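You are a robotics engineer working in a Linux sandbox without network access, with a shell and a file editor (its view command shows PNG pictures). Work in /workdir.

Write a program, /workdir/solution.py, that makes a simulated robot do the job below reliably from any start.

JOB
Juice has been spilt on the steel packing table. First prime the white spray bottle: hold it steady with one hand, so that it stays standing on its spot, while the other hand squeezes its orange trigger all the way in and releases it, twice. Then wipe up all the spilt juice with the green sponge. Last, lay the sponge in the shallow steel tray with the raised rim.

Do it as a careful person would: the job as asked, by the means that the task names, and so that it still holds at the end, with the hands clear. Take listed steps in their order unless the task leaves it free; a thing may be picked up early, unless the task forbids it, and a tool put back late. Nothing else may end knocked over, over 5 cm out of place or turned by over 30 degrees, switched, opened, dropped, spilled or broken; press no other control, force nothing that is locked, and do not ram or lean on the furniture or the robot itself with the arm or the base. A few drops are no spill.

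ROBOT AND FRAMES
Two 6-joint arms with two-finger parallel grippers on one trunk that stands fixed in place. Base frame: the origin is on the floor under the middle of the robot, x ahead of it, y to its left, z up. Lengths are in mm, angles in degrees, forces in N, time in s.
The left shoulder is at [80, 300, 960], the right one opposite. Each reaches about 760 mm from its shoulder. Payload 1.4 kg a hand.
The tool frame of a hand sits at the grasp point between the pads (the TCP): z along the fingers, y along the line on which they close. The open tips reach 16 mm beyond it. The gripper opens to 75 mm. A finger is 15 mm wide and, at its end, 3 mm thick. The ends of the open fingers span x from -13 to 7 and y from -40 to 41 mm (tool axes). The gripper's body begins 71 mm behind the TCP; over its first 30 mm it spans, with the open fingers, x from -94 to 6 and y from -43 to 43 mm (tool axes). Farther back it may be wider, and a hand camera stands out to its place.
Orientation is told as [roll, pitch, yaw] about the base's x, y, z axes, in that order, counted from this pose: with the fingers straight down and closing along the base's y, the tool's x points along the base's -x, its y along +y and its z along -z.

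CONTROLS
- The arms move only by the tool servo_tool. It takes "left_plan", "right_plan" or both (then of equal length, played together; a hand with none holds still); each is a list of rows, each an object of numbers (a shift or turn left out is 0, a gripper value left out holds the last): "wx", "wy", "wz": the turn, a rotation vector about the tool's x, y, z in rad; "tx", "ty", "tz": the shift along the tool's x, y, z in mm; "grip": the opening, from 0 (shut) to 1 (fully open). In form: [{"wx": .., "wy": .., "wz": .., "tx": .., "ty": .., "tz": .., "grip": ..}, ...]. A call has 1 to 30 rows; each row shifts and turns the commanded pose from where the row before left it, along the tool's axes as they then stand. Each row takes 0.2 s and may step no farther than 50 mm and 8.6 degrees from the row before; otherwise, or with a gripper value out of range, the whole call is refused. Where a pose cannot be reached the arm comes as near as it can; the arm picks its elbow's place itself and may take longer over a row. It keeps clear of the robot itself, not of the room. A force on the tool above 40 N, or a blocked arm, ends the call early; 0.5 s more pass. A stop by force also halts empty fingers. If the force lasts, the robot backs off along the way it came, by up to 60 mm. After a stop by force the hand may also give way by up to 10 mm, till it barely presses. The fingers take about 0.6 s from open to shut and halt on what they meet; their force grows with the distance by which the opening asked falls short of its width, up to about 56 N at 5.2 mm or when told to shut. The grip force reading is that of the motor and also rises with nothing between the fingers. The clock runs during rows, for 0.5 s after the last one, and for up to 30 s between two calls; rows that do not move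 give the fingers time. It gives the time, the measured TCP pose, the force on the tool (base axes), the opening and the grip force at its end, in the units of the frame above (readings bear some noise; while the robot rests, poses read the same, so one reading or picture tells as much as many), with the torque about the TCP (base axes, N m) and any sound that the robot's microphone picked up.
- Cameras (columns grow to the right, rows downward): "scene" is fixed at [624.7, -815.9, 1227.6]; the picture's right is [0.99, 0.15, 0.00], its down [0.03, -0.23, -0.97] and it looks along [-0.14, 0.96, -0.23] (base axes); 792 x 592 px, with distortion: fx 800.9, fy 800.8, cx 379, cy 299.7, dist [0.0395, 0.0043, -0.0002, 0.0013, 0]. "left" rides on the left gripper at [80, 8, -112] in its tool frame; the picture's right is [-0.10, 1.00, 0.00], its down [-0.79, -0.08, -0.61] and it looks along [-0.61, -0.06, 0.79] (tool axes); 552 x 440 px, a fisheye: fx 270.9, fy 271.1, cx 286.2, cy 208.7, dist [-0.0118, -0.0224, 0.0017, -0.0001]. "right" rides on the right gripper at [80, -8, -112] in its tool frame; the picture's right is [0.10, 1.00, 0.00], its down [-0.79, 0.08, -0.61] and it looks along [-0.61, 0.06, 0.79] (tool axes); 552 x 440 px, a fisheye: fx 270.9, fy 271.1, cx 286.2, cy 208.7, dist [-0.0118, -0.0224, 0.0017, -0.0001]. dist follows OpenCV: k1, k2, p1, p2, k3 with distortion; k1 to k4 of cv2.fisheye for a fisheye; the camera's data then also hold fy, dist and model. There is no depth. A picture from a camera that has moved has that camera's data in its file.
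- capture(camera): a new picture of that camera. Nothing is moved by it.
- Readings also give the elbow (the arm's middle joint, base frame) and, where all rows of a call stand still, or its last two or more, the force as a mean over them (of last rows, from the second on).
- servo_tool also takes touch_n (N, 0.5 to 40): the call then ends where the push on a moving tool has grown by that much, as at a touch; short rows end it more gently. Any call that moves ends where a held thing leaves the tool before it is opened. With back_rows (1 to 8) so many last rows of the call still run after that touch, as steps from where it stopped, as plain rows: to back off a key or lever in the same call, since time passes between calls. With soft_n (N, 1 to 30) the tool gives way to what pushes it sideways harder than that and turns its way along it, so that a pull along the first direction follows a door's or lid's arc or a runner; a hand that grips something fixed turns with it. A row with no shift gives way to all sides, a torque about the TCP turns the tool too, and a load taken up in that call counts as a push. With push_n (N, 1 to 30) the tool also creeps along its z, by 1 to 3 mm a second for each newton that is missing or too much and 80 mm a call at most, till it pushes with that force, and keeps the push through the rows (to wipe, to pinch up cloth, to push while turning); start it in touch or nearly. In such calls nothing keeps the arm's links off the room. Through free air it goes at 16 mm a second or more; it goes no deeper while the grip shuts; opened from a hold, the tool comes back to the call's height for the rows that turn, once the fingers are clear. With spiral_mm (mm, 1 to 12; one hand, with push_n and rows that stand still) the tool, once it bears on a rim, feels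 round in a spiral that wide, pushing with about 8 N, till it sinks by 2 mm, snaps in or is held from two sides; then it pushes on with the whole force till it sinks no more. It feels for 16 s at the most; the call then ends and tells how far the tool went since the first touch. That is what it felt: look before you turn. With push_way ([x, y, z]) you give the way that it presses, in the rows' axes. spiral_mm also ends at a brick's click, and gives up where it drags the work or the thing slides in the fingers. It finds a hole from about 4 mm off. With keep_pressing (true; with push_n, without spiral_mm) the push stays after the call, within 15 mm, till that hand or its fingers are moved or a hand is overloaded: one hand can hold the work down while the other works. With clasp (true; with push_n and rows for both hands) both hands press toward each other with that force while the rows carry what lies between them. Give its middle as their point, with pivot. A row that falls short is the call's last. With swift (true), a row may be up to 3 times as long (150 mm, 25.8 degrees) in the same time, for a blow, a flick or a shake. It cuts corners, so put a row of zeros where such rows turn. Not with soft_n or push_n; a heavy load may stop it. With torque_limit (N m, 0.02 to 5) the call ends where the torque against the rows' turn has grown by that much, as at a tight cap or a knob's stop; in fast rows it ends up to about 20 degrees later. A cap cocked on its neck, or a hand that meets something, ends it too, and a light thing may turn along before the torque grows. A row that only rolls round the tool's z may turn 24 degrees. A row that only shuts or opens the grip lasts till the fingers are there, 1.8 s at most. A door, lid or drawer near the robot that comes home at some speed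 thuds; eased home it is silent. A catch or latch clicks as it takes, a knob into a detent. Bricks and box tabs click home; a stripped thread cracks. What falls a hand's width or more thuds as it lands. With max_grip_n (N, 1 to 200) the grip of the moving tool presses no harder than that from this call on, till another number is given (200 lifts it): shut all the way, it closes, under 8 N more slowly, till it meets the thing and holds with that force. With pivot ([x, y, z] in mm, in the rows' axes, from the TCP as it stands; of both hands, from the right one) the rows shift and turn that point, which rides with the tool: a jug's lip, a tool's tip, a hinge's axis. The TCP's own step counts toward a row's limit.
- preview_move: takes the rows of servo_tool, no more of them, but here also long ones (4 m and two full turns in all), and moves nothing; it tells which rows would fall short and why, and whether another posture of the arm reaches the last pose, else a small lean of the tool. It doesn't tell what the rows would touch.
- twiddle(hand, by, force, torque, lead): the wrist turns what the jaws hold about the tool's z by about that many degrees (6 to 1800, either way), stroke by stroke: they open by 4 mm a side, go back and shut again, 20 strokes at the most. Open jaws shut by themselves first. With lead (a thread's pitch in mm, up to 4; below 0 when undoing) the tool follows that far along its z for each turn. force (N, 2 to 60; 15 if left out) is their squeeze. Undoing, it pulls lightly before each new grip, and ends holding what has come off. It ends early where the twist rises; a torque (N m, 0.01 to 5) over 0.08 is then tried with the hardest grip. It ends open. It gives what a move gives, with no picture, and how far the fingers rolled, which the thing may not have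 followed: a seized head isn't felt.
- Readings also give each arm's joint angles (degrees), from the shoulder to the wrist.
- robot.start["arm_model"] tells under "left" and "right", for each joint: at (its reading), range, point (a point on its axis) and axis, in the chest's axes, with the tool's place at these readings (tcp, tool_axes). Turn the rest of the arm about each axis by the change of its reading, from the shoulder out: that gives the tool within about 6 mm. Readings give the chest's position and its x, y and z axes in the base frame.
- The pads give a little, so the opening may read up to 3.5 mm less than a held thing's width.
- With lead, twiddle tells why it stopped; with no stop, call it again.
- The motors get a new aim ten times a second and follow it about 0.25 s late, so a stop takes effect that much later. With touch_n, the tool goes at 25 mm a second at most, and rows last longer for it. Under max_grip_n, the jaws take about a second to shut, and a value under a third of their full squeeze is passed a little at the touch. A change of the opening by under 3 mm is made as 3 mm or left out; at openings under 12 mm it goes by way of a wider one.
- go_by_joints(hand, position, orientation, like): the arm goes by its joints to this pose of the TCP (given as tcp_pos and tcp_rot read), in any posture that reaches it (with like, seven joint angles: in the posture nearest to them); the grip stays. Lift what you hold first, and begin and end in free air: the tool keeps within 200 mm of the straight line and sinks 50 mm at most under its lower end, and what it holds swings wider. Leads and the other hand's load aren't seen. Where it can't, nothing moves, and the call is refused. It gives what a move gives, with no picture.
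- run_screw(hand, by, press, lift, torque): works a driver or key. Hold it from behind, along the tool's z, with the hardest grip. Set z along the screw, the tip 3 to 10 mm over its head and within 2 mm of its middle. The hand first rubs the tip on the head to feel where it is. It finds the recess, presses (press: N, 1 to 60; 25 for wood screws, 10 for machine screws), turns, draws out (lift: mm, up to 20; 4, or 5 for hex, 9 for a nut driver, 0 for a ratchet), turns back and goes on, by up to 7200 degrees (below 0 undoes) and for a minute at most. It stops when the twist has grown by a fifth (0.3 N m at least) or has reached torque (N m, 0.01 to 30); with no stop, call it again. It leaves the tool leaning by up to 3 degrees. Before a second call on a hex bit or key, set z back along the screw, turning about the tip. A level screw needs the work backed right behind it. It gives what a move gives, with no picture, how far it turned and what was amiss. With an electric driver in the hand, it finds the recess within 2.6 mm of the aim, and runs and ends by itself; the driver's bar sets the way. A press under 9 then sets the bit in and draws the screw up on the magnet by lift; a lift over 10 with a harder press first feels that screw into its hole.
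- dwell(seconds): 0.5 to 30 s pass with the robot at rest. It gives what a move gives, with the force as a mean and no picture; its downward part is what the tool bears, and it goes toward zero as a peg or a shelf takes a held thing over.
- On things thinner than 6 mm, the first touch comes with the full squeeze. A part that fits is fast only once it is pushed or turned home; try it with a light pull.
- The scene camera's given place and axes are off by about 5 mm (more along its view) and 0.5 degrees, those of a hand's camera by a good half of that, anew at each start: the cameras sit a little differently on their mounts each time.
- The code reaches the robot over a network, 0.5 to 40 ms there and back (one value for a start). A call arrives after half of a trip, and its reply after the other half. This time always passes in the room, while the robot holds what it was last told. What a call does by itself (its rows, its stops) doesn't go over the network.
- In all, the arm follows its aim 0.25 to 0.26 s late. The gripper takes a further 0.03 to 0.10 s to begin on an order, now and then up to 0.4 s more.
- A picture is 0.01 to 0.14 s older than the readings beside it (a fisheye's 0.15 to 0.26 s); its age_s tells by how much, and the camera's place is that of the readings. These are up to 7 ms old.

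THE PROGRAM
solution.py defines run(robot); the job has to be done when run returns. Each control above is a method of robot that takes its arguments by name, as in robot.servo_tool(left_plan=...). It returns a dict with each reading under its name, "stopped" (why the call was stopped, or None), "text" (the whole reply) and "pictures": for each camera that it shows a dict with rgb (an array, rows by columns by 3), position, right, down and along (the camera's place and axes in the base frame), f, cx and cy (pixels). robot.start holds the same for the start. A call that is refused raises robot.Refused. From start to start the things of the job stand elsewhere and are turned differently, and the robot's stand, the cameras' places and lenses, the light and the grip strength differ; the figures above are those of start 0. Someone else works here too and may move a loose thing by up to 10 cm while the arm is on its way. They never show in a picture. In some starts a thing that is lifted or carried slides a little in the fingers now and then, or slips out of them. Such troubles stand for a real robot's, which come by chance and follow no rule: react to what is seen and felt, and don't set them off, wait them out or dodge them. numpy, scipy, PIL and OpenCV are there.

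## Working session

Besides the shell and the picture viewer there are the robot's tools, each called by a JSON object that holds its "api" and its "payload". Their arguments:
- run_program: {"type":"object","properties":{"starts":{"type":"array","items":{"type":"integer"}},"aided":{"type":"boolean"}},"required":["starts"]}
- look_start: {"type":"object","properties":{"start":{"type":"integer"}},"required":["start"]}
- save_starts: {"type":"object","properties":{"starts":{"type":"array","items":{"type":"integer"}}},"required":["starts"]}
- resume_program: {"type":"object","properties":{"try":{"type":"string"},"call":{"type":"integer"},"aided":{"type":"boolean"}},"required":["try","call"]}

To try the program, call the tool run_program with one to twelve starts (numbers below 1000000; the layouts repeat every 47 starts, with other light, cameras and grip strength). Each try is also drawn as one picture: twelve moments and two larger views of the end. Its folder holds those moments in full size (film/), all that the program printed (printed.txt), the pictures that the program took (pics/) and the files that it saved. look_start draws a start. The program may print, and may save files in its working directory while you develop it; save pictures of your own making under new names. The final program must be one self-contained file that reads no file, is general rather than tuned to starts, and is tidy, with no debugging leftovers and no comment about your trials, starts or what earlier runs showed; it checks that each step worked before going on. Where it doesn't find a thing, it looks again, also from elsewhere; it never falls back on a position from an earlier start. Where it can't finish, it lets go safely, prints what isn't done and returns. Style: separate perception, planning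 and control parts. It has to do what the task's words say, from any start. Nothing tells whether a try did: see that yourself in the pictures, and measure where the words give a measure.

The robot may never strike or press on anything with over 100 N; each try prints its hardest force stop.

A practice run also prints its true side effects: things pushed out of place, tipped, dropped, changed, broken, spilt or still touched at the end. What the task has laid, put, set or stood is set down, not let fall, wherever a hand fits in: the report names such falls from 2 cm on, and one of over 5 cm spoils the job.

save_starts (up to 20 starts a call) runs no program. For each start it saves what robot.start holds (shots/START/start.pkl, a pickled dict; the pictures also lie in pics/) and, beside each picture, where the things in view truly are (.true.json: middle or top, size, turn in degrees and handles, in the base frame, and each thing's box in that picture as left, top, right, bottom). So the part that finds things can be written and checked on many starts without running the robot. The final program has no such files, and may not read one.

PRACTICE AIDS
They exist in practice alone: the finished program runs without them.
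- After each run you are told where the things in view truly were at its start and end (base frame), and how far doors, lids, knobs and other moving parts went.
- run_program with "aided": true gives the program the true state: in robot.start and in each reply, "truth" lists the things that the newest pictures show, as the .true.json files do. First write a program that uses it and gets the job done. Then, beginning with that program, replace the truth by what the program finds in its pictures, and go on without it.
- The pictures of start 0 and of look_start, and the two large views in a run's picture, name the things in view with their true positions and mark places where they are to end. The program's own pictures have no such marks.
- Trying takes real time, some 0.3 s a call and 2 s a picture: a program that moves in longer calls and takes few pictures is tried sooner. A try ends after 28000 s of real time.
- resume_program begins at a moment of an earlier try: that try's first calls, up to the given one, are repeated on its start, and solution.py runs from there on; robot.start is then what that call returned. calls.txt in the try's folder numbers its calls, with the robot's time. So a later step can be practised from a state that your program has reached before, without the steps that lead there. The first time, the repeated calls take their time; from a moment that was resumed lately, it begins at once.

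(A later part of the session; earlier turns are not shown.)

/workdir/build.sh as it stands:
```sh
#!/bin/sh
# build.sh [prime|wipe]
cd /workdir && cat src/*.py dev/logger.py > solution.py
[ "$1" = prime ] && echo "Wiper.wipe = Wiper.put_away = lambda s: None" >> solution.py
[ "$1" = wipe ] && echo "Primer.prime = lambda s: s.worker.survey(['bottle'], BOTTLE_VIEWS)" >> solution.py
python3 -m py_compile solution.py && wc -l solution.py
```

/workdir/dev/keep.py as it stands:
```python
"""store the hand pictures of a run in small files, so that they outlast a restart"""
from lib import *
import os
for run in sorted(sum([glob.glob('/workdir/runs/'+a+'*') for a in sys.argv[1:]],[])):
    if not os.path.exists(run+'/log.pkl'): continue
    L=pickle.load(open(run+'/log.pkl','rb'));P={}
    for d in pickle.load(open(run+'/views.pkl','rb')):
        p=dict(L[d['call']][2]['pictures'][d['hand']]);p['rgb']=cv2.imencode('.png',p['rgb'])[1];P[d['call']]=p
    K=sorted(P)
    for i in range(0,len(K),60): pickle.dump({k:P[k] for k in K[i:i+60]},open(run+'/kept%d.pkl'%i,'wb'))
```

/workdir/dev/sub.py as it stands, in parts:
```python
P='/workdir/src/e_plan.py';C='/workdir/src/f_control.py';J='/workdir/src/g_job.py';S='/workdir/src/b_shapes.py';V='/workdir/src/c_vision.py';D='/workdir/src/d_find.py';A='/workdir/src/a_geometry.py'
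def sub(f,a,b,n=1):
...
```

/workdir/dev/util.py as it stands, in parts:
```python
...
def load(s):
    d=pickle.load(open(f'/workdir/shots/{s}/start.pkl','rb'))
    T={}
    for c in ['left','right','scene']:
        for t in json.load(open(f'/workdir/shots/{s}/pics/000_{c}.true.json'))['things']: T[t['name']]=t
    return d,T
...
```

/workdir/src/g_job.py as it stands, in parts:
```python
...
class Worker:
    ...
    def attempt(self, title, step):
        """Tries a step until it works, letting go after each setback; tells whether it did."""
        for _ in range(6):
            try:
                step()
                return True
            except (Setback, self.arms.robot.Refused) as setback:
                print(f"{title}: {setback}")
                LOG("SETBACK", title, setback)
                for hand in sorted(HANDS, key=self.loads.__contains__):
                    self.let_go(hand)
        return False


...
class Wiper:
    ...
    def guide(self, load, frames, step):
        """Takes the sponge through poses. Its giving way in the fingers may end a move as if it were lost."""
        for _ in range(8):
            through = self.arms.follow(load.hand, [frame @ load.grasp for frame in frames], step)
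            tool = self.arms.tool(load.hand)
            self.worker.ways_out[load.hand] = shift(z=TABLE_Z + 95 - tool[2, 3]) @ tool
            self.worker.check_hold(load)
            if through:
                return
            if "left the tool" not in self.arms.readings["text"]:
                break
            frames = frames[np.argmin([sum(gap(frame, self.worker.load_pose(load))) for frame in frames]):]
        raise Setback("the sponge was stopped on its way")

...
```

```bash
cd /workdir && sed -i 's/        for _ in range(6):\n            try/XX/' src/g_job.py && python3 - <<'E'
p='/workdir/src/g_job.py';s=open(p).read()
assert s.count("for _ in range(6):")==1
s=s.replace("for _ in range(6):","for _ in range(8):");open(p,'w').write(s)
E
./build.sh prime
```

```text
2118 solution.py
```

{"api": "run_program", "payload": {"starts": [62,109,156,48,95,69,116,351,89,136], "aided": true}}

```text
start 62: the program ran to its end; ended at 262 s after 191 calls; force stops 0; side effects: table spray was pushed out of place; picture: runs/039_start62/film.png
truly, at the start (base frame, mm): spray bottle middle [820.0, 189.0, 1035.0], turned 11.0 degrees; third spray bottle trigger middle [784.0, 182.0, 1125.0], turned to -0.0 degrees (shut 0.0, open 20.0); sponge middle [480.0, 130.0, 915.0]; shallow steel tray middle [612.0, -196.0, 911.0], turned 87.0 degrees; label scale print button middle [601.0, -488.0, 919.0], slid to -0.0 (shut 0.0, open 3.0); label scale tare button middle [601.0, -522.0, 919.0], slid to -0.0 (shut 0.0, open 3.0); label scale middle [711.0, -430.0, 909.0], turned -90.0 degrees
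truly, at the end (base frame, mm): spray bottle middle [666.0, 128.0, 1035.0], turned -37.0 degrees; third spray bottle trigger middle [637.0, 150.0, 1125.0], turned to -0.0 degrees (shut 0.0, open 20.0); sponge middle [480.0, 130.0, 915.0]; shallow steel tray middle [612.0, -196.0, 911.0], turned 87.0 degrees
truly, parts that move: third spray bottle trigger turns from 0 (shut) to 20 (open) degrees: -0 at the start, -0 to 20 on the way, -0 at the end; label scale print button slides from 0 (shut) to 3 (open) mm: -0 at the start, -0 to -0 on the way, -0 at the end; label scale tare button slides from 0 (shut) to 3 (open) mm: -0 at the start, -0 to -0 on the way, -0 at the end; bag sealer bar turns from 0 (shut) to 22 (open) degrees: 22 at the start, 22 to 22 on the way, 22 at the end; stopcock turns from 90 (shut) to 0 (open) degrees: 0 at the start, 0 to 0 on the way, 0 at the end
The two hands cannot both get at the bottle as it stands; for the priming it is moved by 171 mm and turned by 45 degrees.
leaving the bottle on its spot: no hand can take the bottle back
leaving the bottle on its spot: no hand can take the bottle back
leaving the bottle on its spot: no hand can take the bottle back
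leaving the bottle on its spot: no hand can take the bottle back
leaving the bottle on its spot: no hand can take the bottle back
leaving the bottle on its spot: no hand can take the bottle back
leaving the bottle on its spot: no hand can take the bottle back
leaving the bottle on its spot: no hand can take the bottle back
Not done: leaving the bottle on its spot
cpu 90.4 calls 192

start 109: the program ran to its end; ended at 347 s after 280 calls; force stops 0; side effects: none; picture: runs/039_start109/film.png
truly, at the start (base frame, mm): spray bottle middle [820.0, 189.0, 1035.0], turned 11.0 degrees; third spray bottle trigger middle [784.0, 182.0, 1125.0], turned to -0.0 degrees (shut 0.0, open 20.0); sponge middle [480.0, 130.0, 915.0]; shallow steel tray middle [612.0, -196.0, 911.0], turned 87.0 degrees; label scale print button middle [601.0, -488.0, 919.0], slid to -0.0 (shut 0.0, open 3.0); label scale tare button middle [601.0, -522.0, 919.0], slid to -0.0 (shut 0.0, open 3.0); label scale middle [711.0, -430.0, 909.0], turned -90.0 degrees
truly, at the end (base frame, mm): spray bottle middle [816.0, 183.0, 1036.0], turned 10.0 degrees; third spray bottle trigger middle [782.0, 176.0, 1127.0], turned to -0.0 degrees (shut 0.0, open 20.0); sponge middle [480.0, 130.0, 915.0]; shallow steel tray middle [612.0, -196.0, 911.0], turned 87.0 degrees; bag sealer bar middle [763.0, 23.0, 1019.0], turned to 22.0 degrees (shut 0.0, open 22.0); stopcock middle [1023.0, 320.0, 1140.0], turned to 0.0 degrees (shut 90.0, open 0.0); granola pouch middle [1034.0, 170.0, 995.0], turned -90.0 degrees; granola pouch middle [1034.0, 55.0, 995.0], turned -90.0 degrees
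truly, parts that move: third spray bottle trigger turns from 0 (shut) to 20 (open) degrees: -0 at the start, -0 to 20 on the way, -0 at the end; label scale print button slides from 0 (shut) to 3 (open) mm: -0 at the start, -0 to -0 on the way, -0 at the end; label scale tare button slides from 0 (shut) to 3 (open) mm: -0 at the start, -0 to -0 on the way, -0 at the end; bag sealer bar turns from 0 (shut) to 22 (open) degrees: 22 at the start, 22 to 22 on the way, 22 at the end; stopcock turns from 90 (shut) to 0 (open) degrees: 0 at the start, 0 to 0 on the way, 0 at the end
The two hands cannot both get at the bottle as it stands; for the priming it is moved by 171 mm and turned by 45 degrees.
Done.
cpu 83.5 calls 281

start 156: the program ran to its end; ended at 500 s after 329 calls; force stops 0; side effects: table spray tipped; table spray was pushed out of place; bake sponge was laid on the spill, not wiped over it; picture: runs/039_start156/film.png
truly, at the start (base frame, mm): spray bottle middle [820.0, 189.0, 1035.0], turned 11.0 degrees; third spray bottle trigger middle [784.0, 182.0, 1125.0], turned to -0.0 degrees (shut 0.0, open 20.0); sponge middle [480.0, 130.0, 915.0]; shallow steel tray middle [612.0, -196.0, 911.0], turned 87.0 degrees; label scale print button middle [601.0, -488.0, 919.0], slid to -0.0 (shut 0.0, open 3.0); label scale tare button middle [601.0, -522.0, 919.0], slid to -0.0 (shut 0.0, open 3.0); label scale middle [711.0, -430.0, 909.0], turned -90.0 degrees
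truly, at the end (base frame, mm): spray bottle middle [479.0, 60.0, 927.0], turned -44.0 degrees; third spray bottle trigger middle [390.0, 21.0, 925.0], turned to -0.0 degrees (shut 0.0, open 20.0); sponge middle [423.0, 191.0, 915.0]; shallow steel tray middle [612.0, -196.0, 911.0], turned 87.0 degrees; label scale print button middle [601.0, -488.0, 919.0], slid to -0.0 (shut 0.0, open 3.0)
truly, parts that move: third spray bottle trigger turns from 0 (shut) to 20 (open) degrees: -0 at the start, -0 to 20 on the way, -0 at the end; label scale print button slides from 0 (shut) to 3 (open) mm: -0 at the start, -0 to -0 on the way, -0 at the end; label scale tare button slides from 0 (shut) to 3 (open) mm: -0 at the start, -0 to -0 on the way, -0 at the end; bag sealer bar turns from 0 (shut) to 22 (open) degrees: 22 at the start, 22 to 22 on the way, 22 at the end; stopcock turns from 90 (shut) to 0 (open) degrees: 0 at the start, 0 to 0 on the way, 0 at the end
The two hands cannot both get at the bottle as it stands; for the priming it is moved by 167 mm and turned by 60 degrees.
leaving the bottle on its spot: there is no clear way for the bottle
leaving the bottle on its spot: the bottle is not in the hand
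leaving the bottle on its spot: not found: bottle
leaving the bottle on its spot: not found: bottle
leaving the bottle on its spot: not found: bottle
leaving the bottle on its spot: not found: bottle
leaving the bottle on its spot: not found: bottle
leaving the bottle on its spot: not found: bottle
Not done: leaving the bottle on its spot
cpu 163.1 calls 330

start 48: the program ran to its end; ended at 517 s after 338 calls; force stops 0; side effects: table spray tipped; table spray on the floor; table spray was pushed out of place; picture: runs/039_start48/film.png
truly, at the start (base frame, mm): spray bottle middle [821.0, 216.0, 1035.0], turned -172.0 degrees; third spray bottle trigger middle [858.0, 222.0, 1125.0], turned to -0.0 degrees (shut 0.0, open 20.0); sponge middle [480.0, 130.0, 915.0]; shallow steel tray middle [549.0, -190.0, 911.0], turned 176.0 degrees; label scale print button middle [606.0, -488.0, 919.0], slid to -0.0 (shut 0.0, open 3.0); label scale tare button middle [606.0, -522.0, 919.0], slid to -0.0 (shut 0.0, open 3.0); label scale middle [716.0, -430.0, 909.0], turned -90.0 degrees
truly, at the end (base frame, mm): sponge middle [480.0, 130.0, 915.0]; shallow steel tray middle [549.0, -190.0, 911.0], turned 176.0 degrees; label scale print button middle [606.0, -488.0, 919.0], slid to -0.0 (shut 0.0, open 3.0); label scale tare button middle [606.0, -522.0, 919.0], slid to -0.0 (shut 0.0, open 3.0)
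truly, parts that move: third spray bottle trigger turns from 0 (shut) to 20 (open) degrees: -0 at the start, -0 to 20 on the way, -0 at the end; label scale print button slides from 0 (shut) to 3 (open) mm: -0 at the start, -0 to -0 on the way, -0 at the end; label scale tare button slides from 0 (shut) to 3 (open) mm: -0 at the start, -0 to -0 on the way, -0 at the end; bag sealer bar turns from 0 (shut) to 22 (open) degrees: 22 at the start, 22 to 22 on the way, 22 at the end; stopcock turns from 90 (shut) to 0 (open) degrees: 0 at the start, 0 to 0 on the way, 0 at the end
The two hands cannot both get at the bottle as it stands; for the priming it is moved by 148 mm and turned by 30 degrees.
priming the bottle: the bottle has slid in the fingers
leaving the bottle on its spot: the bottle has slid in the fingers
leaving the bottle on its spot: the bottle is not in the hand
leaving the bottle on its spot: not found: bottle
leaving the bottle on its spot: not found: bottle
leaving the bottle on its spot: not found: bottle
leaving the bottle on its spot: not found: bottle
leaving the bottle on its spot: not found: bottle
leaving the bottle on its spot: not found: bottle
Not done: leaving the bottle on its spot
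cpu 159.3 calls 339

start 95: the program ran to its end; ended at 345 s after 273 calls; force stops 0; side effects: none; picture: runs/039_start95/film.png
truly, at the start (base frame, mm): spray bottle middle [821.0, 216.0, 1035.0], turned -172.0 degrees; third spray bottle trigger middle [858.0, 222.0, 1125.0], turned to -0.0 degrees (shut 0.0, open 20.0); sponge middle [480.0, 130.0, 915.0]; shallow steel tray middle [549.0, -190.0, 911.0], turned 176.0 degrees; label scale print button middle [606.0, -488.0, 919.0], slid to -0.0 (shut 0.0, open 3.0); label scale tare button middle [606.0, -522.0, 919.0], slid to -0.0 (shut 0.0, open 3.0); label scale middle [716.0, -430.0, 909.0], turned -90.0 degrees
truly, at the end (base frame, mm): spray bottle middle [810.0, 222.0, 1035.0], turned 178.0 degrees; third spray bottle trigger middle [847.0, 221.0, 1125.0], turned to -0.0 degrees (shut 0.0, open 20.0); sponge middle [480.0, 130.0, 915.0]; shallow steel tray middle [549.0, -190.0, 911.0], turned 176.0 degrees; bag sealer bar middle [763.0, 23.0, 1019.0], turned to 22.0 degrees (shut 0.0, open 22.0); stopcock middle [1023.0, 320.0, 1140.0], turned to 0.0 degrees (shut 90.0, open 0.0); granola pouch middle [1039.0, 170.0, 995.0], turned -90.0 degrees
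truly, parts that move: third spray bottle trigger turns from 0 (shut) to 20 (open) degrees: -0 at the start, -0 to 20 on the way, -0 at the end; label scale print button slides from 0 (shut) to 3 (open) mm: -0 at the start, -0 to -0 on the way, -0 at the end; label scale tare button slides from 0 (shut) to 3 (open) mm: -0 at the start, -0 to -0 on the way, -0 at the end; bag sealer bar turns from 0 (shut) to 22 (open) degrees: 22 at the start, 22 to 22 on the way, 22 at the end; stopcock turns from 90 (shut) to 0 (open) degrees: 0 at the start, 0 to 0 on the way, 0 at the end
The two hands cannot both get at the bottle as it stands; for the priming it is moved by 152 mm and turned by 30 degrees.
Done.
cpu 80.1 calls 274

start 69: the program ran to its end; ended at 519 s after 410 calls; force stops 0; side effects: none; picture: runs/039_start69/film.png
truly, at the start (base frame, mm): spray bottle middle [819.0, 215.0, 1035.0], turned -159.0 degrees; third spray bottle trigger middle [854.0, 228.0, 1125.0], turned to -0.0 degrees (shut 0.0, open 20.0); sponge middle [480.0, 130.0, 915.0]; shallow steel tray middle [609.0, -217.0, 911.0], turned 176.0 degrees; label scale print button middle [596.0, -488.0, 919.0], slid to -0.0 (shut 0.0, open 3.0); label scale tare button middle [596.0, -522.0, 919.0], slid to -0.0 (shut 0.0, open 3.0); label scale middle [706.0, -430.0, 909.0], turned -90.0 degrees; label scale pan middle [730.0, -430.0, 929.0], slid to 0.2 (shut 0.0, open 9.0)
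truly, at the end (base frame, mm): spray bottle middle [810.0, 222.0, 1035.0], turned -168.0 degrees; third spray bottle trigger middle [846.0, 231.0, 1125.0], turned to -0.0 degrees (shut 0.0, open 20.0); sponge middle [480.0, 130.0, 915.0]; shallow steel tray middle [609.0, -217.0, 911.0], turned 176.0 degrees; bag sealer bar middle [763.0, 23.0, 1019.0], turned to 22.0 degrees (shut 0.0, open 22.0); stopcock middle [1023.0, 320.0, 1140.0], turned to 0.0 degrees (shut 90.0, open 0.0); granola pouch middle [1029.0, 170.0, 995.0], turned -90.0 degrees
truly, parts that move: third spray bottle trigger turns from 0 (shut) to 20 (open) degrees: -0 at the start, -0 to 20 on the way, -0 at the end; label scale print button slides from 0 (shut) to 3 (open) mm: -0 at the start, -0 to -0 on the way, -0 at the end; label scale tare button slides from 0 (shut) to 3 (open) mm: -0 at the start, -0 to -0 on the way, -0 at the end; label scale pan slides from 0 (shut) to 9 (open) mm: 0.2 at the start, 0.2 to 0.2 on the way, 0.2 at the end; bag sealer bar turns from 0 (shut) to 22 (open) degrees: 22 at the start, 22 to 22 on the way, 22 at the end; stopcock turns from 90 (shut) to 0 (open) degrees: 0 at the start, 0 to 0 on the way, 0 at the end
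The two hands cannot both get at the bottle as it stands; for the priming it is moved by 167 mm and turned by 15 degrees.
priming the bottle: the bottle is not where it was
leaving the bottle on its spot: the bottle has slid in the fingers
Done.
cpu 103.5 calls 411

start 116: the program ran to its end; ended at 473 s after 368 calls; force stops 0; side effects: none; picture: runs/039_start116/film.png
truly, at the start (base frame, mm): spray bottle middle [819.0, 215.0, 1035.0], turned -159.0 degrees; third spray bottle trigger middle [854.0, 228.0, 1125.0], turned to -0.0 degrees (shut 0.0, open 20.0); sponge middle [480.0, 130.0, 915.0]; shallow steel tray middle [609.0, -217.0, 911.0], turned 176.0 degrees; label scale print button middle [596.0, -488.0, 919.0], slid to -0.0 (shut 0.0, open 3.0); label scale tare button middle [596.0, -522.0, 919.0], slid to -0.0 (shut 0.0, open 3.0); label scale middle [706.0, -430.0, 909.0], turned -90.0 degrees; label scale pan middle [730.0, -430.0, 929.0], slid to 0.2 (shut 0.0, open 9.0)
truly, at the end (base frame, mm): spray bottle middle [810.0, 216.0, 1035.0], turned -169.0 degrees; third spray bottle trigger middle [846.0, 223.0, 1125.0], turned to -0.0 degrees (shut 0.0, open 20.0); sponge middle [480.0, 130.0, 915.0]; shallow steel tray middle [609.0, -217.0, 911.0], turned 176.0 degrees; bag sealer bar middle [763.0, 23.0, 1019.0], turned to 22.0 degrees (shut 0.0, open 22.0); stopcock middle [1023.0, 320.0, 1140.0], turned to 0.0 degrees (shut 90.0, open 0.0); granola pouch middle [1029.0, 170.0, 995.0], turned -90.0 degrees
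truly, parts that move: third spray bottle trigger turns from 0 (shut) to 20 (open) degrees: -0 at the start, -0 to 20 on the way, -0 at the end; label scale print button slides from 0 (shut) to 3 (open) mm: -0 at the start, -0 to -0 on the way, -0 at the end; label scale tare button slides from 0 (shut) to 3 (open) mm: -0 at the start, -0 to -0 on the way, -0 at the end; label scale pan slides from 0 (shut) to 9 (open) mm: 0.2 at the start, 0.2 to 0.2 on the way, 0.2 at the end; bag sealer bar turns from 0 (shut) to 22 (open) degrees: 22 at the start, 21.9 to 22 on the way, 22 at the end; stopcock turns from 90 (shut) to 0 (open) degrees: 0 at the start, 0 to 0 on the way, 0 at the end
The two hands cannot both get at the bottle as it stands; for the priming it is moved by 148 mm and turned by 15 degrees.
priming the bottle: the bottle does not come off the table
The two hands cannot both get at the bottle as it stands; for the priming it is moved by 139 mm and turned by 30 degrees.
Done.
cpu 92.7 calls 369

start 351: the program ran to its end; ended at 376 s after 298 calls; force stops 0; side effects: none; picture: runs/039_start351/film.png
truly, at the start (base frame, mm): spray bottle middle [819.0, 215.0, 1035.0], turned -159.0 degrees; third spray bottle trigger middle [854.0, 228.0, 1125.0], turned to -0.0 degrees (shut 0.0, open 20.0); sponge middle [480.0, 130.0, 915.0]; shallow steel tray middle [609.0, -217.0, 911.0], turned 176.0 degrees; label scale print button middle [596.0, -488.0, 919.0], slid to -0.0 (shut 0.0, open 3.0); label scale tare button middle [596.0, -522.0, 919.0], slid to -0.0 (shut 0.0, open 3.0); label scale middle [706.0, -430.0, 909.0], turned -90.0 degrees; label scale pan middle [730.0, -430.0, 929.0], slid to 0.2 (shut 0.0,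 open 9.0)
truly, at the end (base frame, mm): spray bottle middle [793.0, 213.0, 1035.0], turned -169.0 degrees; third spray bottle trigger middle [830.0, 219.0, 1125.0], turned to -0.0 degrees (shut 0.0, open 20.0); sponge middle [480.0, 130.0, 915.0]; shallow steel tray middle [609.0, -217.0, 911.0], turned 176.0 degrees; bag sealer bar middle [763.0, 23.0, 1019.0], turned to 21.9 degrees (shut 0.0, open 22.0); stopcock middle [1023.0, 320.0, 1140.0], turned to 0.0 degrees (shut 90.0, open 0.0); granola pouch middle [1029.0, 170.0, 995.0], turned -90.0 degrees
truly, parts that move: third spray bottle trigger turns from 0 (shut) to 20 (open) degrees: -0 at the start, -0 to 20 on the way, -0 at the end; label scale print button slides from 0 (shut) to 3 (open) mm: -0 at the start, -0 to -0 on the way, -0 at the end; label scale tare button slides from 0 (shut) to 3 (open) mm: -0 at the start, -0 to -0 on the way, -0 at the end; label scale pan slides from 0 (shut) to 9 (open) mm: 0.2 at the start, 0.2 to 0.2 on the way, 0.2 at the end; bag sealer bar turns from 0 (shut) to 22 (open) degrees: 22 at the start, 21.9 to 22 on the way, 21.9 at the end; stopcock turns from 90 (shut) to 0 (open) degrees: 0 at the start, 0 to 0 on the way, 0 at the end
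The two hands cannot both get at the bottle as it stands; for the priming it is moved by 148 mm and turned by 15 degrees.
Done.
cpu 78.4 calls 299

start 89: the program ran to its end; ended at 719 s after 530 calls; force stops 0; side effects: none; picture: runs/039_start89/film.png
truly, at the start (base frame, mm): spray bottle middle [821.0, 183.0, 1035.0], turned 179.0 degrees; third spray bottle trigger middle [857.0, 182.0, 1125.0], turned to -0.0 degrees (shut 0.0, open 20.0); sponge middle [480.0, 130.0, 915.0]; shallow steel tray middle [618.0, -201.0, 911.0], turned -2.0 degrees; label scale print button middle [596.0, -488.0, 919.0], slid to -0.0 (shut 0.0, open 3.0); label scale tare button middle [596.0, -522.0, 919.0], slid to -0.0 (shut 0.0, open 3.0); label scale middle [706.0, -430.0, 909.0], turned -90.0 degrees; label scale pan middle [730.0, -430.0, 929.0], slid to 0.2 (shut 0.0, open 9.0)
truly, at the end (base frame, mm): spray bottle middle [817.0, 190.0, 1035.0], turned 170.0 degrees; third spray bottle trigger middle [853.0, 184.0, 1125.0], turned to -0.0 degrees (shut 0.0, open 20.0); sponge middle [480.0, 130.0, 915.0]; shallow steel tray middle [618.0, -201.0, 911.0], turned -2.0 degrees; bag sealer bar middle [763.0, 23.0, 1019.0], turned to 22.0 degrees (shut 0.0, open 22.0); stopcock middle [1023.0, 320.0, 1140.0], turned to 0.0 degrees (shut 90.0, open 0.0); granola pouch middle [1029.0, 170.0, 995.0], turned -90.0 degrees
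truly, parts that move: third spray bottle trigger turns from 0 (shut) to 20 (open) degrees: -0 at the start, -0 to 20 on the way, -0 at the end; label scale print button slides from 0 (shut) to 3 (open) mm: -0 at the start, -0 to -0 on the way, -0 at the end; label scale tare button slides from 0 (shut) to 3 (open) mm: -0 at the start, -0 to -0 on the way, -0 at the end; label scale pan slides from 0 (shut) to 9 (open) mm: 0.2 at the start, 0.2 to 0.2 on the way, 0.2 at the end; bag sealer bar turns from 0 (shut) to 22 (open) degrees: 22 at the start, 21.8 to 22 on the way, 22 at the end; stopcock turns from 90 (shut) to 0 (open) degrees: 0 at the start, 0 to 0 on the way, 0 at the end
The two hands cannot both get at the bottle as it stands; for the priming it is moved by 141 mm and turned by 45 degrees.
priming the bottle: the bottle does not come off the table
The two hands cannot both get at the bottle as it stands; for the priming it is moved by 135 mm and turned by 45 degrees.
priming the bottle: the bottle is not in the hand
The two hands cannot both get at the bottle as it stands; for the priming it is moved by 129 mm and turned by 45 degrees.
priming the bottle: the bottle is not in the hand
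The two hands cannot both get at the bottle as it stands; for the priming it is moved by 115 mm and turned by 45 degrees.
priming the bottle: the bottle is not in the hand
The two hands cannot both get at the bottle as it stands; for the priming it is moved by 130 mm and turned by 47 degrees.
Done.
cpu 163.0 calls 531

start 136: the program ran to its end; ended at 353 s after 282 calls; force stops 0; side effects: none; picture: runs/039_start136/film.png
truly, at the start (base frame, mm): spray bottle middle [821.0, 183.0, 1035.0], turned 179.0 degrees; third spray bottle trigger middle [857.0, 182.0, 1125.0], turned to -0.0 degrees (shut 0.0, open 20.0); sponge middle [480.0, 130.0, 915.0]; shallow steel tray middle [618.0, -201.0, 911.0], turned -2.0 degrees; label scale print button middle [596.0, -488.0, 919.0], slid to -0.0 (shut 0.0, open 3.0); label scale tare button middle [596.0, -522.0, 919.0], slid to -0.0 (shut 0.0, open 3.0); label scale middle [706.0, -430.0, 909.0], turned -90.0 degrees; label scale pan middle [730.0, -430.0, 929.0], slid to 0.2 (shut 0.0, open 9.0)
truly, at the end (base frame, mm): spray bottle middle [806.0, 183.0, 1035.0], turned 168.0 degrees; third spray bottle trigger middle [842.0, 176.0, 1125.0], turned to -0.0 degrees (shut 0.0, open 20.0); sponge middle [480.0, 130.0, 915.0]; shallow steel tray middle [618.0, -201.0, 911.0], turned -2.0 degrees; bag sealer bar middle [763.0, 23.0, 1019.0], turned to 22.0 degrees (shut 0.0, open 22.0); stopcock middle [1023.0, 320.0, 1140.0], turned to 0.0 degrees (shut 90.0, open 0.0); granola pouch middle [1029.0, 170.0, 995.0], turned -90.0 degrees
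truly, parts that move: third spray bottle trigger turns from 0 (shut) to 20 (open) degrees: -0 at the start, -0 to 20 on the way, -0 at the end; label scale print button slides from 0 (shut) to 3 (open) mm: -0 at the start, -0 to -0 on the way, -0 at the end; label scale tare button slides from 0 (shut) to 3 (open) mm: -0 at the start, -0 to -0 on the way, -0 at the end; label scale pan slides from 0 (shut) to 9 (open) mm: 0.2 at the start, 0.2 to 0.2 on the way, 0.2 at the end; bag sealer bar turns from 0 (shut) to 22 (open) degrees: 22 at the start, 22 to 22 on the way, 22 at the end; stopcock turns from 90 (shut) to 0 (open) degrees: 0 at the start, 0 to 0 on the way, 0 at the end
The two hands cannot both get at the bottle as it stands; for the priming it is moved by 142 mm and turned by 45 degrees.
Done.
cpu 84.8 calls 283
```

```bash
cd /workdir/dev && export OMP_NUM_THREADS=1 OPENBLAS_NUM_THREADS=1 && python3 keep.py 039 && python3 t67.py | grep ^039; cd ..; for r in 48 156 89; do echo == $r; grep -vE 'track|find|squeez' runs/039_start$r/log.txt | cut -c1-200 | sed 's/sealer \[[^]]*\]//' | head -90; done
```

```text
039_start109 l az-179 dip-19 tip [ 24.3 259.9] F 40.8 mv 170 t 74s -> 105 143s ok
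039_start109 l az-179 dip-19 tip [ 22.6 256.3] F 44.7 mv 172 t 270s -> 278 339s ok
039_start116 l az   0 dip-16 tip [-11.9 254.8] F 42.4 mv 148 t 59s -> 51 77s   the bottle does not come off the table
039_start116 l az   0 dip-15 tip [ -2. 257.] F 42.2 mv 138 t 129s -> 146 201s ok
039_start116 l az   0 dip-16 tip [-13.2 257.8] F 44.0 mv 142 t 339s -> 316 400s ok
039_start116 l az   0 dip-19 tip [-12.6 257. ] F 44.0 mv  17 t 431s -> 366 465s ok
039_start136 l az   0 dip-11 tip [-12.9 256.1] F 43.0 mv 142 t 58s -> 108 145s ok
039_start136 l az   0 dip-11 tip [ -0.7 256.8] F 44.9 mv 134 t 277s -> 280 345s ok
039_start156 l az-179 dip-18 tip [ 22.1 256.6] F 43.7 mv 167 t 66s -> 106 151s ok
039_start156 l az 179 dip-16 tip [ 17.8 258.2] F 43.3 mv 163 t 272s -> 209 272s   there is no clear way for the bottle
039_start156 l az 179 dip-16 tip [ 16.1 256.2] F 43.2 mv 164 t 315s -> 252 326s   the bottle is not in the hand
039_start351 l az  -1 dip-18 tip [-16.4 259.7] F 41.4 mv 148 t 72s -> 118 160s ok
039_start351 l az   0 dip-16 tip [ -9.9 258. ] F 41.6 mv 171 t 295s -> 296 368s ok
039_start48 l az   0 dip-15 tip [-12.6 254.4] F 50.0 mv 148 t 66s -> 93 128s   the bottle has slid in the fingers
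039_start48 l az   0 dip-16 tip [ -2.6 258.6] F 49.6 mv 146 t 271s -> 218 282s   the bottle has slid in the fingers
039_start48 l az   0 dip-16 tip [ -0.9 257.7] F 49.8 mv 148 t 335s -> 261 343s   the bottle is not in the hand
039_start62 l az-179 dip-19 tip [ 24.8 256.2] F 41.9 mv 170 t 70s -> 97 134s ok
039_start69 l az   0 dip-16 tip [-14.5 259.1] F 42.5 mv 167 t 69s -> 116 150s ok
039_start69 l az   0 dip-15 tip [ -7.  255.4] F 41.5 mv 149 t 363s -> 335 405s   the bottle has slid in the fingers
039_start69 l az   0 dip-16 tip [ -6.3 257.7] F 42.9 mv  18 t 458s -> 404 502s ok
039_start89 l az   0 dip-13 tip [-11.4 256.4] F 47.4 mv 140 t 56s -> 50 75s   the bottle does not come off the table
039_start89 l az   0 dip-12 tip [ -7.2 257.1] F 47.0 mv 135 t 131s -> 100 147s   the bottle is not in the hand
039_start89 l az   0 dip-11 tip [ -0.8 256. ] F 47.2 mv 128 t 198s -> 142 212s   the bottle is not in the hand
039_start89 l az   0 dip-11 tip [ -1.4 256.1] F 46.3 mv 115 t 266s -> 196 288s   the bottle is not in the hand
039_start89 l az   0 dip-12 tip [  5.9 256.8] F 46.2 mv 130 t 346s -> 292 420s ok
039_start89 l az   0 dip-12 tip [ -0.7 257.9] F 46.5 mv 133 t 555s -> 469 634s ok
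039_start89 l az   0 dip-15 tip [ -7.6 257.2] F 46.8 mv  16 t 668s -> 528 711s ok
039_start95 l az   0 dip-16 tip [-12.7 259.2] F 49.0 mv 152 t 61s -> 106 139s ok
039_start95 l az   0 dip-15 tip [ -1.7 256.9] F 50.2 mv 146 t 268s -> 271 337s ok
== 48
6 9s tray 0.4335345 [ 543.9 -193.5] 173.0
6 9s spill 1373 [532. -56. 900.] [632.  10. 900.]
12 28s plan 2.73 right az0 dip0 r0 z135 | az-97 dip-16 r0 z202
12 28s carry left az-5 dip-16 r0 z252 [-140.   -48.    29.8]
41 66s hold 24.8 23.8 50.0
57 82s TRUTH way [822.2 211.6 917.    1.8] est [820.3 212.2 913.9   1.9]  [ 823.  217. 1042.] yaw -178.0 tilt 1 foot 906.0 trig -0.0
58 82s slide -1.09 13.71 [13.6, -2.4, -5.2]
63 88s slide -1.43 13.91 [-21.9, 3.6, -12.2]
66 92s slide -1.28 17.53 [12.6, -1.5, -6.2]
68 96s slide -1.59 18.49 [13.9, -2.2, -5.6]
70 98s slide -0.72 21.31 [9.9, -1.9, -5.3]
72 101s slide 0.0 21.48 [7.0, -0.5, -7.5]
75 107s slide 4.59 20.97 [-8.8, 2.1, -10.3]
78 111s slide 3.88 23.69 [6.5, -3.1, -5.2]
81 113s slide 7.48 18.51 [6.0, -3.4, -7.7]
85 118s slide 7.28 19.5 [0.1, 0.0, -5.7]
88 122s slide 6.51 16.5 [1.7, -1.6, -10.0]
92 128s TRUTH way [683.  163.7 917.   38.3] est [682.6 164.7 914.3  38.5]  [ 680.  165. 1043.] yaw -141.0 tilt 2 foot 906.0 trig -0.0
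93 128s slide 11.73 14.46 [-4.5, 3.5, -7.3]
93 128s SETBACK priming the bottle the bottle has slid in the fingers
95 133s TRUTH lowered bottle [ 679.  165. 1036.] yaw -141.0 tilt 2 foot 899.0 trig -0.0
102 146s plan 2.02 right az0 dip0 r0 z135 | az-97 dip-16 r0 z202
133 182s hold 41.53 44.9 19.2
162 212s servo stop left stopped in row 1 (left hand): the held thing left the tool; the commanded pose is now the measured one []
173 226s TRUTH lowered bottle [ 676.  165. 1035.] yaw -140.0 tilt 0 foot 900.0 trig -0.0
180 237s astray 149.56 33.9
180 237s carry left az0 dip-16 r0 z252 [135.1  55.6 -43.7]
206 271s hold 24.8 23.8 49.6
217 282s TRUTH way [680.1 163.7 917.   43.1] est [678.9 165.5 914.7  43.2]  [ 677.  166. 1045.] yaw -140.0 tilt 1 foot 910.0 trig -0.0
218 282s slide 10.25 14.63 [5.2, -4.4, -8.4]
218 282s SETBACK leaving the bottle on its spot the bottle has slid in the fingers
220 288s TRUTH lowered bottle [ 674.  168. 1035.] yaw -139.0 tilt 1 foot 900.0 trig -0.0
227 300s astray 152.65 35.59
227 300s carry left az-5 dip-16 r0 z252 [140.2  50.  -45.4]
254 335s hold 24.8 23.8 49.8
261 343s servo stop left stopped in row 3 (left hand): the held thing left the tool; the commanded pose is now the measured one []
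261 343s SETBACK leaving the bottle on its spot the bottle is not in the hand
263 346s TRUTH lowered bottle [ 662.  176. 1035.] yaw -143.0 tilt 0 foot 900.0 trig -0.0
278 378s SETBACK leaving the bottle on its spot not found: bottle
290 406s SETBACK leaving the bottle on its spot not found: bottle
302 434s SETBACK leaving the bottle on its spot not found: bottle
314 461s SETBACK leaving the bottle on its spot not found: bottle
326 489s SETBACK leaving the bottle on its spot not found: bottle
338 516s SETBACK leaving the bottle on its spot not found: bottle
== 156
6 8s tray 0.41103008 [ 605.  -197.9] 86.0
6 8s spill 1343 [532. -58. 900.] [630.   8. 900.]
12 29s plan 2.42 left az-180 dip12 r0 z256 | az-90 dip-16 r0 z202
12 29s carry left az175 dip-20 r0 z252 [-160.   -48.   -59.7]
33 66s hold 24.8 24.0 43.7
49 81s TRUTH way [ 820.9  184.2  917.  -173.4] est [ 820.8  184.6  921.4 -173.5]  [ 821.  189. 1048.] yaw 7.0 tilt 0 foot 913.0 trig -0.0
50 81s slide 0.0 20.94 [-2.4, 1.6, -9.4]
52 84s slide 0.0 20.83 [-11.8, 0.9, -10.6]
58 92s slide -1.25 19.78 [-6.4, 0.8, -9.2]
61 97s slide -0.52 19.2 [11.1, -0.4, -5.5]
64 102s slide -1.61 18.93 [-9.5, -1.2, -9.3]
70 109s slide -1.47 16.99 [-10.7, -0.7, -9.6]
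73 113s slide 0.88 18.09 [6.6, 0.5, -8.4]
75 116s slide -2.18 21.24 [11.9, 0.6, -6.0]
79 122s slide -0.96 22.8 [-4.8, -0.8, -8.1]
82 124s slide -0.93 20.18 [9.6, 0.0, -7.3]
85 127s slide -0.82 21.77 [1.7, -0.5, -7.2]
88 129s slide -2.68 21.15 [5.1, 0.1, -8.2]
90 131s slide -0.11 20.97 [8.2, 0.8, -8.2]
92 132s slide -2.78 21.68 [7.5, 1.0, -7.8]
95 135s TRUTH way [667.7 137.4 917.  131.7] est [668.2 138.6 920.  131.8]  [ 675.  145. 1053.] yaw -48.0 tilt 1 foot 918.0 trig -0.0
96 135s slide -0.53 20.07 [7.2, 0.2, -7.9]
98 140s TRUTH lowered bottle [ 669.  143. 1035.] yaw -49.0 tilt 1 foot 900.0 trig -0.0
102 144s TRUTH released [ 667.  141. 1035.] yaw -49.0 tilt 0 foot 900.0 trig -0.0
106 151s plan 2.64 left az-180 dip12 r0 z256 | az-90 dip-16 r6 z200
129 179s hold 24.8 24.0 15.9
177 232s TRUTH lowered bottle [ 668.  141. 1035.] yaw -50.0 tilt 0 foot 900.0 trig -0.0
184 243s astray 155.78 62.44
184 243s carry left az-180 dip-16 r0 z252 [153.2  56.9  52.2]
208 272s hold 24.8 24.0 43.3
209 272s SETBACK leaving the bottle on its spot there is no clear way for the bottle
211 274s TRUTH lowered bottle [ 668.  141. 1035.] yaw -51.0 tilt 0 foot 900.0 trig -0.0
218 285s astray 156.86 62.76
218 285s carry left az-180 dip-16 r0 z252 [154.4  56.8  52.5]
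242 315s hold 24.8 24.0 43.2
252 326s servo stop left stopped in row 3 (left hand): the held thing left the tool; the commanded pose is now the measured one []
252 326s SETBACK leaving the bottle on its spot the bottle is not in the hand
254 331s TRUTH lowered bottle [ 661.  138. 1035.] yaw -55.0 tilt 0 foot 900.0 trig -0.0
269 362s SETBACK leaving the bottle on its spot not found: bottle
281 389s SETBACK leaving the bottle on its spot not found: bottle
293 417s SETBACK leaving the bottle on its spot not found: bottle
305 444s SETBACK leaving the bottle on its spot not found: bottle
317 472s SETBACK leaving the bottle on its spot not found: bottle
329 500s SETBACK leaving the bottle on its spot not found: bottle
== 89
6 9s tray 0.40494198 [ 610. -200.] -2.0
6 9s spill 1251 [532. -54. 900.] [626.   8. 900.]
12 27s plan 2.12 right az0 dip0 r0 z135 | az-97 dip-16 r0 z202
12 27s carry left az0 dip-12 r0 z253 [-140.   -16.    44.8]
33 56s hold 24.8 23.9 47.4
50 75s SETBACK priming the bottle the bottle does not come off the table
52 81s TRUTH lowered bottle [ 816.  186. 1035.] yaw 180.0 tilt 0 foot 900.0 trig -0.0
61 100s plan 2.11 right az0 dip0 r0 z135 | az-97 dip-16 r0 z202
61 100s carry left az0 dip-12 r0 z253 [-134.2  -18.6   44.8]
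85 131s hold 24.8 23.9 47.0
100 147s servo stop left stopped in row 3 (left hand): the held thing left the tool; the commanded pose is now the measured one []
100 147s SETBACK priming the bottle the bottle is not in the hand
102 153s TRUTH lowered bottle [ 807.  187. 1035.] yaw 180.0 tilt 0 foot 900.0 trig -0.0
111 172s plan 2.11 right az0 dip0 r0 z135 | az-97 dip-16 r0 z202
111 172s carry left az0 dip-12 r0 z253 [-127.   -19.8   44.5]
130 198s hold 24.8 23.9 47.2
142 212s servo stop left stopped in row 3 (left hand): the held thing left the tool; the commanded pose is now the measured one []
142 212s SETBACK priming the bottle the bottle is not in the hand
144 217s TRUTH lowered bottle [ 794.  186. 1035.] yaw 180.0 tilt 0 foot 900.0 trig -0.0
153 236s plan 2.09 right az0 dip0 r0 z135 | az-97 dip-16 r0 z202
153 236s carry left az0 dip-12 r0 z253 [-113.7  -18.5   44.6]
177 266s hold 24.8 23.9 46.3
189 278s TRUTH way [788.4 182.9 917.   -1.7] est [784.5 183.1 914.7  -1.6]  [ 794.  187. 1044.] yaw 180.0 tilt 1 foot 908.0 trig -0.0
190 278s slide 1.38 14.53 [-3.7, 0.2, -8.0]
195 284s slide 0.0 13.33 [11.8, -2.1, -4.7]
196 288s servo stop left stopped in row 3 (left hand): the held thing left the tool; the commanded pose is now the measured one []
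196 288s SETBACK priming the bottle the bottle is not in the hand
199 295s TRUTH lowered bottle [ 800.  202. 1035.] yaw 179.0 tilt 0 foot 900.0 trig -0.0
208 315s plan 2.03 right az0 dip0 r0 z135 | az-97 dip-16 r0 z202
208 315s carry left az0 dip-12 r0 z253 [-126.   -33.7   46.7]
233 346s hold 24.8 23.9 46.2
249 362s TRUTH way [797.2 197.7 917.   -1.5] est [796.7 196.2 915.5  -1.5]  [ 801.  203. 1043.] yaw 180.0 tilt 1 foot 907.0 trig -0.0
250 362s slide -0.29 15.54 [9.2, -1.1, -7.2]
252 365s slide -0.19 19.15 [12.1, -2.1, -4.7]
254 368s slide -0.39 16.28 [15.5, -2.0, -4.2]
256 371s slide -0.67 19.73 [15.9, -3.0, -4.0]
258 374s slide -0.3 19.15 [11.4, -1.9, -5.4]
260 377s slide -0.34 22.04 [10.2, -0.7, -5.7]
262 380s slide -0.36 21.48 [9.3, -0.6, -5.8]
265 385s slide -0.55 22.82 [-6.1, 2.7, -7.2]
269 390s slide -1.48 21.09 [-0.2, 0.5, -6.4]
273 395s slide -0.84 19.47 [-4.5, 1.7, -11.7]
277 401s slide 0.16 18.74 [2.8, -1.4, -6.3]
280 404s slide 0.08 18.95 [-7.0, 5.4, -9.7]
281 404s TRUTH way [675.1 164.7 917.   44.2] est [676.4 166.9 918.9  43.5]  [ 684.  170. 1051.] yaw -136.0 tilt 1 foot 916.0 trig -0.0
282 404s slide -0.01 18.95 [-7.0, 5.4, -9.7]
284 408s TRUTH lowered bottle [ 681.  172. 1035.] yaw -135.0 tilt 0 foot 900.0 trig -0.0
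288 412s TRUTH released [ 681.  173. 1035.] yaw -135.0 tilt 0 foot 900.0 trig -0.0
292 420s plan 2.42 right az0 dip0 r0 z135 | az-97 dip-16 r0 z202
319 451s hold 41.53 45.8 16.5
335 468s servo stop left stopped in row 1 (left hand): the held thing left the tool; the commanded pose is now the measured one []
346 478s servo stop left stopped in row 1 (left hand): the held thing left the tool; the commanded pose is now the measured one []
357 492s TRUTH lowered bottle [ 682.  174. 1035.] yaw -135.0 tilt 0 foot 900.0 trig -0.0
364 503s astray 139.09 46.03
364 503s carry left az0 dip-12 r0 z253 [132.5  18.5 -55.7]
407 555s hold 24.8 23.9 46.5
416 563s TRUTH way [676.1 169.3 917.   47. ] est [673.4 170.4 915.2  47.7]  [ 680.  175. 1046.] yaw -135.0 tilt 1 foot 911.0 trig -0.0
417 563s slide -0.02 15.07 [-2.3, 0.5, -9.3]
422 569s slide 5.15 15.61 [1.8, -2.0, -9.4]
425 573s slide 5.38 19.79 [-4.3, 2.6, -7.8]
427 574s slide 5.23 16.55 [-9.5, 3.7, -9.8]
432 581s slide 5.59 12.54 [-0.8, 0.3, -10.5]
435 585s slide 5.63 14.07 [-0.9, 0.0, -11.7]
438 589s slide 4.87 16.46 [2.3, -1.5, -6.6]
441 593s slide 4.92 16.88 [-10.2, 1.0, -10.9]
443 597s slide 5.21 18.02 [-17.4, -0.2, -12.8]
445 600s slide 5.33 18.04 [-21.4, 2.2, -14.1]
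447 603s slide 5.25 16.15 [-20.4, 2.2, -13.1]
449 606s slide 5.23 19.27 [-8.4, 1.0, -10.6]
458 615s TRUTH way [809.1 186.7 917.  -10.8] est [802.1 186.  917.4 -10.9]  [ 804.  177. 1037.] yaw 166.0 tilt 2 foot 901.0 trig -0.0
459 615s slide 4.61 17.35 [0.2, 0.7, -5.5]
461 622s TRUTH lowered bottle [ 805.  178. 1035.] yaw 166.0 tilt 1 foot 899.0 trig -0.0
465 627s TRUTH released [ 803.  177. 1035.] yaw 165.0 tilt 0 foot 900.0 trig -0.0
471 641s astray 17.89 14.77
471 641s carry left az0 dip-16 r0 z252 [10.9 11.8  4.7]
493 668s hold 24.8 23.9 46.8
509 684s TRUTH way [797.6 175.3 917.  -15.3] est [797.8 174.3 916.7 -15.5]  [ 805.  177. 1043.] yaw 166.0 tilt 0 foot 908.0 trig -0.0
510 684s slide 0.0 16.51 [5.7, -1.2, -7.8]
514 689s slide 0.0 15.36 [-5.5, 1.2, -9.0]
517 692s TRUTH way [809.1 186.7 917.  -10.8] est [809.2 186.4 914.2 -10.9]  [ 819.  189. 1043.] yaw 170.0 tilt 0 foot 908.0 trig -0.0
518 692s slide 0.0 14.17 [-5.5, 0.9, -9.0]
520 700s TRUTH lowered bottle [ 818.  190. 1035.] yaw 170.0 tilt 0 foot 900.0 trig -0.0
524 704s TRUTH released [ 817.  190. 1035.] yaw 170.0 tilt 0 foot 900.0 trig -0.0
530 719s astray 7.36 9.14
```

```bash
cd /workdir && python3 - <<'E'
import pickle
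for run,rng in [('039_start48',(258,272)),('039_start156',(249,263)),('037_start344',(254,268))]:
    m=pickle.load(open('runs/%s/moves.pkl'%run,'rb'))
    for i in range(*rng):
        a,kw,r=m[i]
        T={t['name']:t for t in r.get('truth',[])};b=T.get('spray bottle')
        if 'left_width' in r:
            p=kw.get('left_plan',[])
            print(i,a,len(p),round(r['time_s'],1),r['left_tcp_pos'],r['left_tcp_rot'],r['left_width'],r['left_finger_force'],r['left_ft_force'],(r['stopped'] or '')[:30],b and (b['centre'],b.get('tilt')),[l for l in r['text'].split('\n') if 'sound' in l or 'thud' in l])
        else: print(i,a,b and (b['centre'],b.get('tilt')))
    print()
E
```

```text
258 servo_tool 3 339.4 [664.6, 157.2, 1156.5] [175.6, -75.6, -139.6] 23.8 50.2 [-3.9, 1.8, -6.8]  ([673.0, 169.0, 1036.0], 2) []
259 servo_tool 3 340.6 [664.8, 159.6, 1157.2] [172.8, -75.6, -136.5] 23.8 49.4 [-2.4, 1.4, -7.5]  ([672.0, 170.0, 1036.0], 2) []
260 servo_tool 3 341.7 [664.6, 157.5, 1158.1] [169.1, -76.0, -133.0] 23.8 50.5 [-3.4, 3.3, -8.1]  ([670.0, 172.0, 1036.0], 3) []
261 servo_tool 4 343.0 [653.2, 162.2, 1223.2] [-162.8, -68.7, -161.8] 0.0 38.4 [-2.4, 1.5, 0.5] stopped in row 3 (left hand):  ([658.0, 178.0, 1036.0], 2) []
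262 servo_tool 14 346.3 [651.5, 161.8, 1172.8] [-157.8, -64.9, -167.8] 0.0 37.9 [0.4, -0.8, 4.1]  ([662.0, 176.0, 1035.0], 0) []
263 capture ([662.0, 176.0, 1035.0], 0)
264 servo_tool 2 347.5 [651.3, 160.0, 1176.1] [-157.7, -63.8, -168.5] 33.9 0.1 [-2.3, 1.0, 4.5]  ([657.0, 183.0, 1036.0], 3) []
265 servo_tool 2 348.7 [651.8, 158.1, 1179.2] [-158.7, -63.1, -168.3] 74.8 0.1 [2.4, -1.8, 4.5]  ([652.0, 190.0, 1036.0], 7) []
266 servo_tool 9 351.0 [593.1, 108.9, 1166.3] [-173.9, -71.4, -151.3] 75.0 0.1 [0.4, 0.3, 8.6]  ([619.0, 166.0, 1042.0], 18) []
267 servo_tool 17 355.0 [355.4, 237.4, 1102.3] [4.5, -58.8, -7.7] 75.0 0.1 [2.0, -1.1, 2.1]  ([-81.0, 589.0, 28.0], 91) ['heard: thud, thud, thud']
268 servo_tool 0 358.0 [355.4, 237.4, 1102.3] [4.5, -58.8, -7.7] 75.0 0.0 [1.4, -1.9, 1.8]  ([-81.0, 589.0, 28.0], 91) []
269 capture ([-81.0, 589.0, 28.0], 91)
270 capture ([-81.0, 589.0, 28.0], 91)
271 servo_tool 9 365.3 [375.0, 347.7, 1172.1] [-5.9, -63.3, -28.8] 75.0 0.1 [-1.4, -3.6, -2.9]  ([-81.0, 589.0, 28.0], 91) []

249 servo_tool 3 321.9 [642.9, 151.5, 1174.4] [-178.9, -72.4, 129.0] 24.0 43.2 [3.8, 0.4, -7.8]  ([663.0, 137.0, 1036.0], 3) []
250 servo_tool 3 323.0 [642.8, 153.3, 1174.9] [-179.6, -72.8, 129.9] 24.0 43.0 [1.3, 0.3, -8.6]  ([662.0, 139.0, 1036.0], 3) []
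251 servo_tool 3 324.1 [642.7, 152.7, 1178.7] [178.2, -72.4, 132.2] 24.0 43.2 [0.5, -0.9, -9.2]  ([664.0, 139.0, 1040.0], 2) []
252 servo_tool 3 325.9 [615.3, 159.7, 1280.1] [159.2, -57.3, 151.9] 0.0 0.1 [-0.2, -0.3, -0.9] stopped in row 3 (left hand):  ([661.0, 138.0, 1035.0], 0) []
253 servo_tool 22 330.8 [606.8, 161.3, 1189.5] [156.3, -50.9, 155.2] 0.0 0.2 [-1.0, -0.3, 4.4]  ([661.0, 138.0, 1035.0], 0) []
254 capture ([661.0, 138.0, 1035.0], 0)
255 servo_tool 2 331.9 [607.5, 160.4, 1186.6] [156.2, -51.4, 155.1] 34.1 0.2 [-1.9, 0.6, 5.3]  ([667.0, 143.0, 1036.0], 3) []
256 servo_tool 2 333.1 [608.5, 160.5, 1181.2] [156.4, -51.7, 154.9] 74.9 0.1 [-1.7, -0.8, 3.6]  ([674.0, 149.0, 1037.0], 7) []
257 servo_tool 10 335.6 [591.4, 226.3, 1170.8] [164.0, -66.5, 148.7] 74.9 0.1 [2.8, 1.7, 6.5]  ([664.0, 184.0, 1040.0], 19) []
258 servo_tool 16 339.3 [340.0, 215.4, 1116.8] [0.1, -60.9, -11.2] 74.9 0.2 [2.2, 0.8, 1.7]  ([480.0, 60.0, 927.0], 91) []
259 servo_tool 0 342.2 [340.0, 215.4, 1116.8] [0.1, -60.9, -11.2] 74.9 0.0 [2.1, 0.3, 1.8]  ([479.0, 60.0, 927.0], 91) []
260 capture ([479.0, 60.0, 927.0], 91)
261 capture ([479.0, 60.0, 927.0], 91)
262 servo_tool 8 349.0 [382.5, 349.1, 1174.6] [6.2, -62.1, -39.7] 74.9 0.1 [-0.6, -1.7, -4.9]  ([479.0, 60.0, 927.0], 91) []

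254 capture ([681.0, 110.0, 1045.0], 1)
255 servo_tool 3 338.0 [652.1, 147.6, 1190.8] [171.9, -70.2, 127.1] 23.8 43.1 [8.0, -0.2, -7.0]  ([681.0, 119.0, 1050.0], 0) []
256 capture ([681.0, 119.0, 1050.0], 0)
257 servo_tool 3 340.0 [634.9, 166.3, 1254.8] [154.1, -60.7, 144.9] 0.0 41.2 [-11.7, -2.0, -2.0] stopped in row 3 (left hand):  ([649.0, 102.0, 1035.0], 20) []
258 servo_tool 17 343.9 [638.0, 166.0, 1158.8] [154.4, -60.8, 144.6] 0.0 42.2 [-0.3, -0.1, 1.6]  ([533.0, 27.0, 927.0], 91) []
259 capture ([533.0, 27.0, 927.0], 91)
260 servo_tool 2 345.1 [638.4, 165.6, 1157.7] [154.6, -60.8, 144.3] 33.9 0.0 [0.6, -0.3, 1.9]  ([533.0, 27.0, 927.0], 91) []
261 servo_tool 2 346.2 [638.5, 166.0, 1157.0] [154.8, -60.9, 144.1] 74.8 0.0 [0.4, -1.1, 1.4]  ([533.0, 27.0, 927.0], 91) []
262 servo_tool 7 348.2 [652.7, 231.0, 1149.9] [169.7, -70.2, 130.1] 74.8 0.0 [-6.1, -2.7, -1.0]  ([533.0, 27.0, 927.0], 91) []
263 servo_tool 20 352.7 [354.9, 225.2, 1160.0] [-0.2, -71.8, -7.2] 74.8 0.1 [2.2, 0.2, 2.3]  ([533.0, 27.0, 927.0], 91) []
264 servo_tool 0 355.7 [355.0, 225.2, 1160.0] [-0.2, -71.8, -7.2] 74.8 0.1 [1.3, 0.8, 3.0]  ([533.0, 27.0, 927.0], 91) []
265 capture ([533.0, 27.0, 927.0], 91)
266 capture ([533.0, 27.0, 927.0], 91)
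267 servo_tool 9 362.6 [382.8, 350.2, 1173.9] [7.0, -61.9, -40.2] 74.8 0.0 [0.2, -1.2, -1.0]  ([533.0, 27.0, 927.0], 91) []
```

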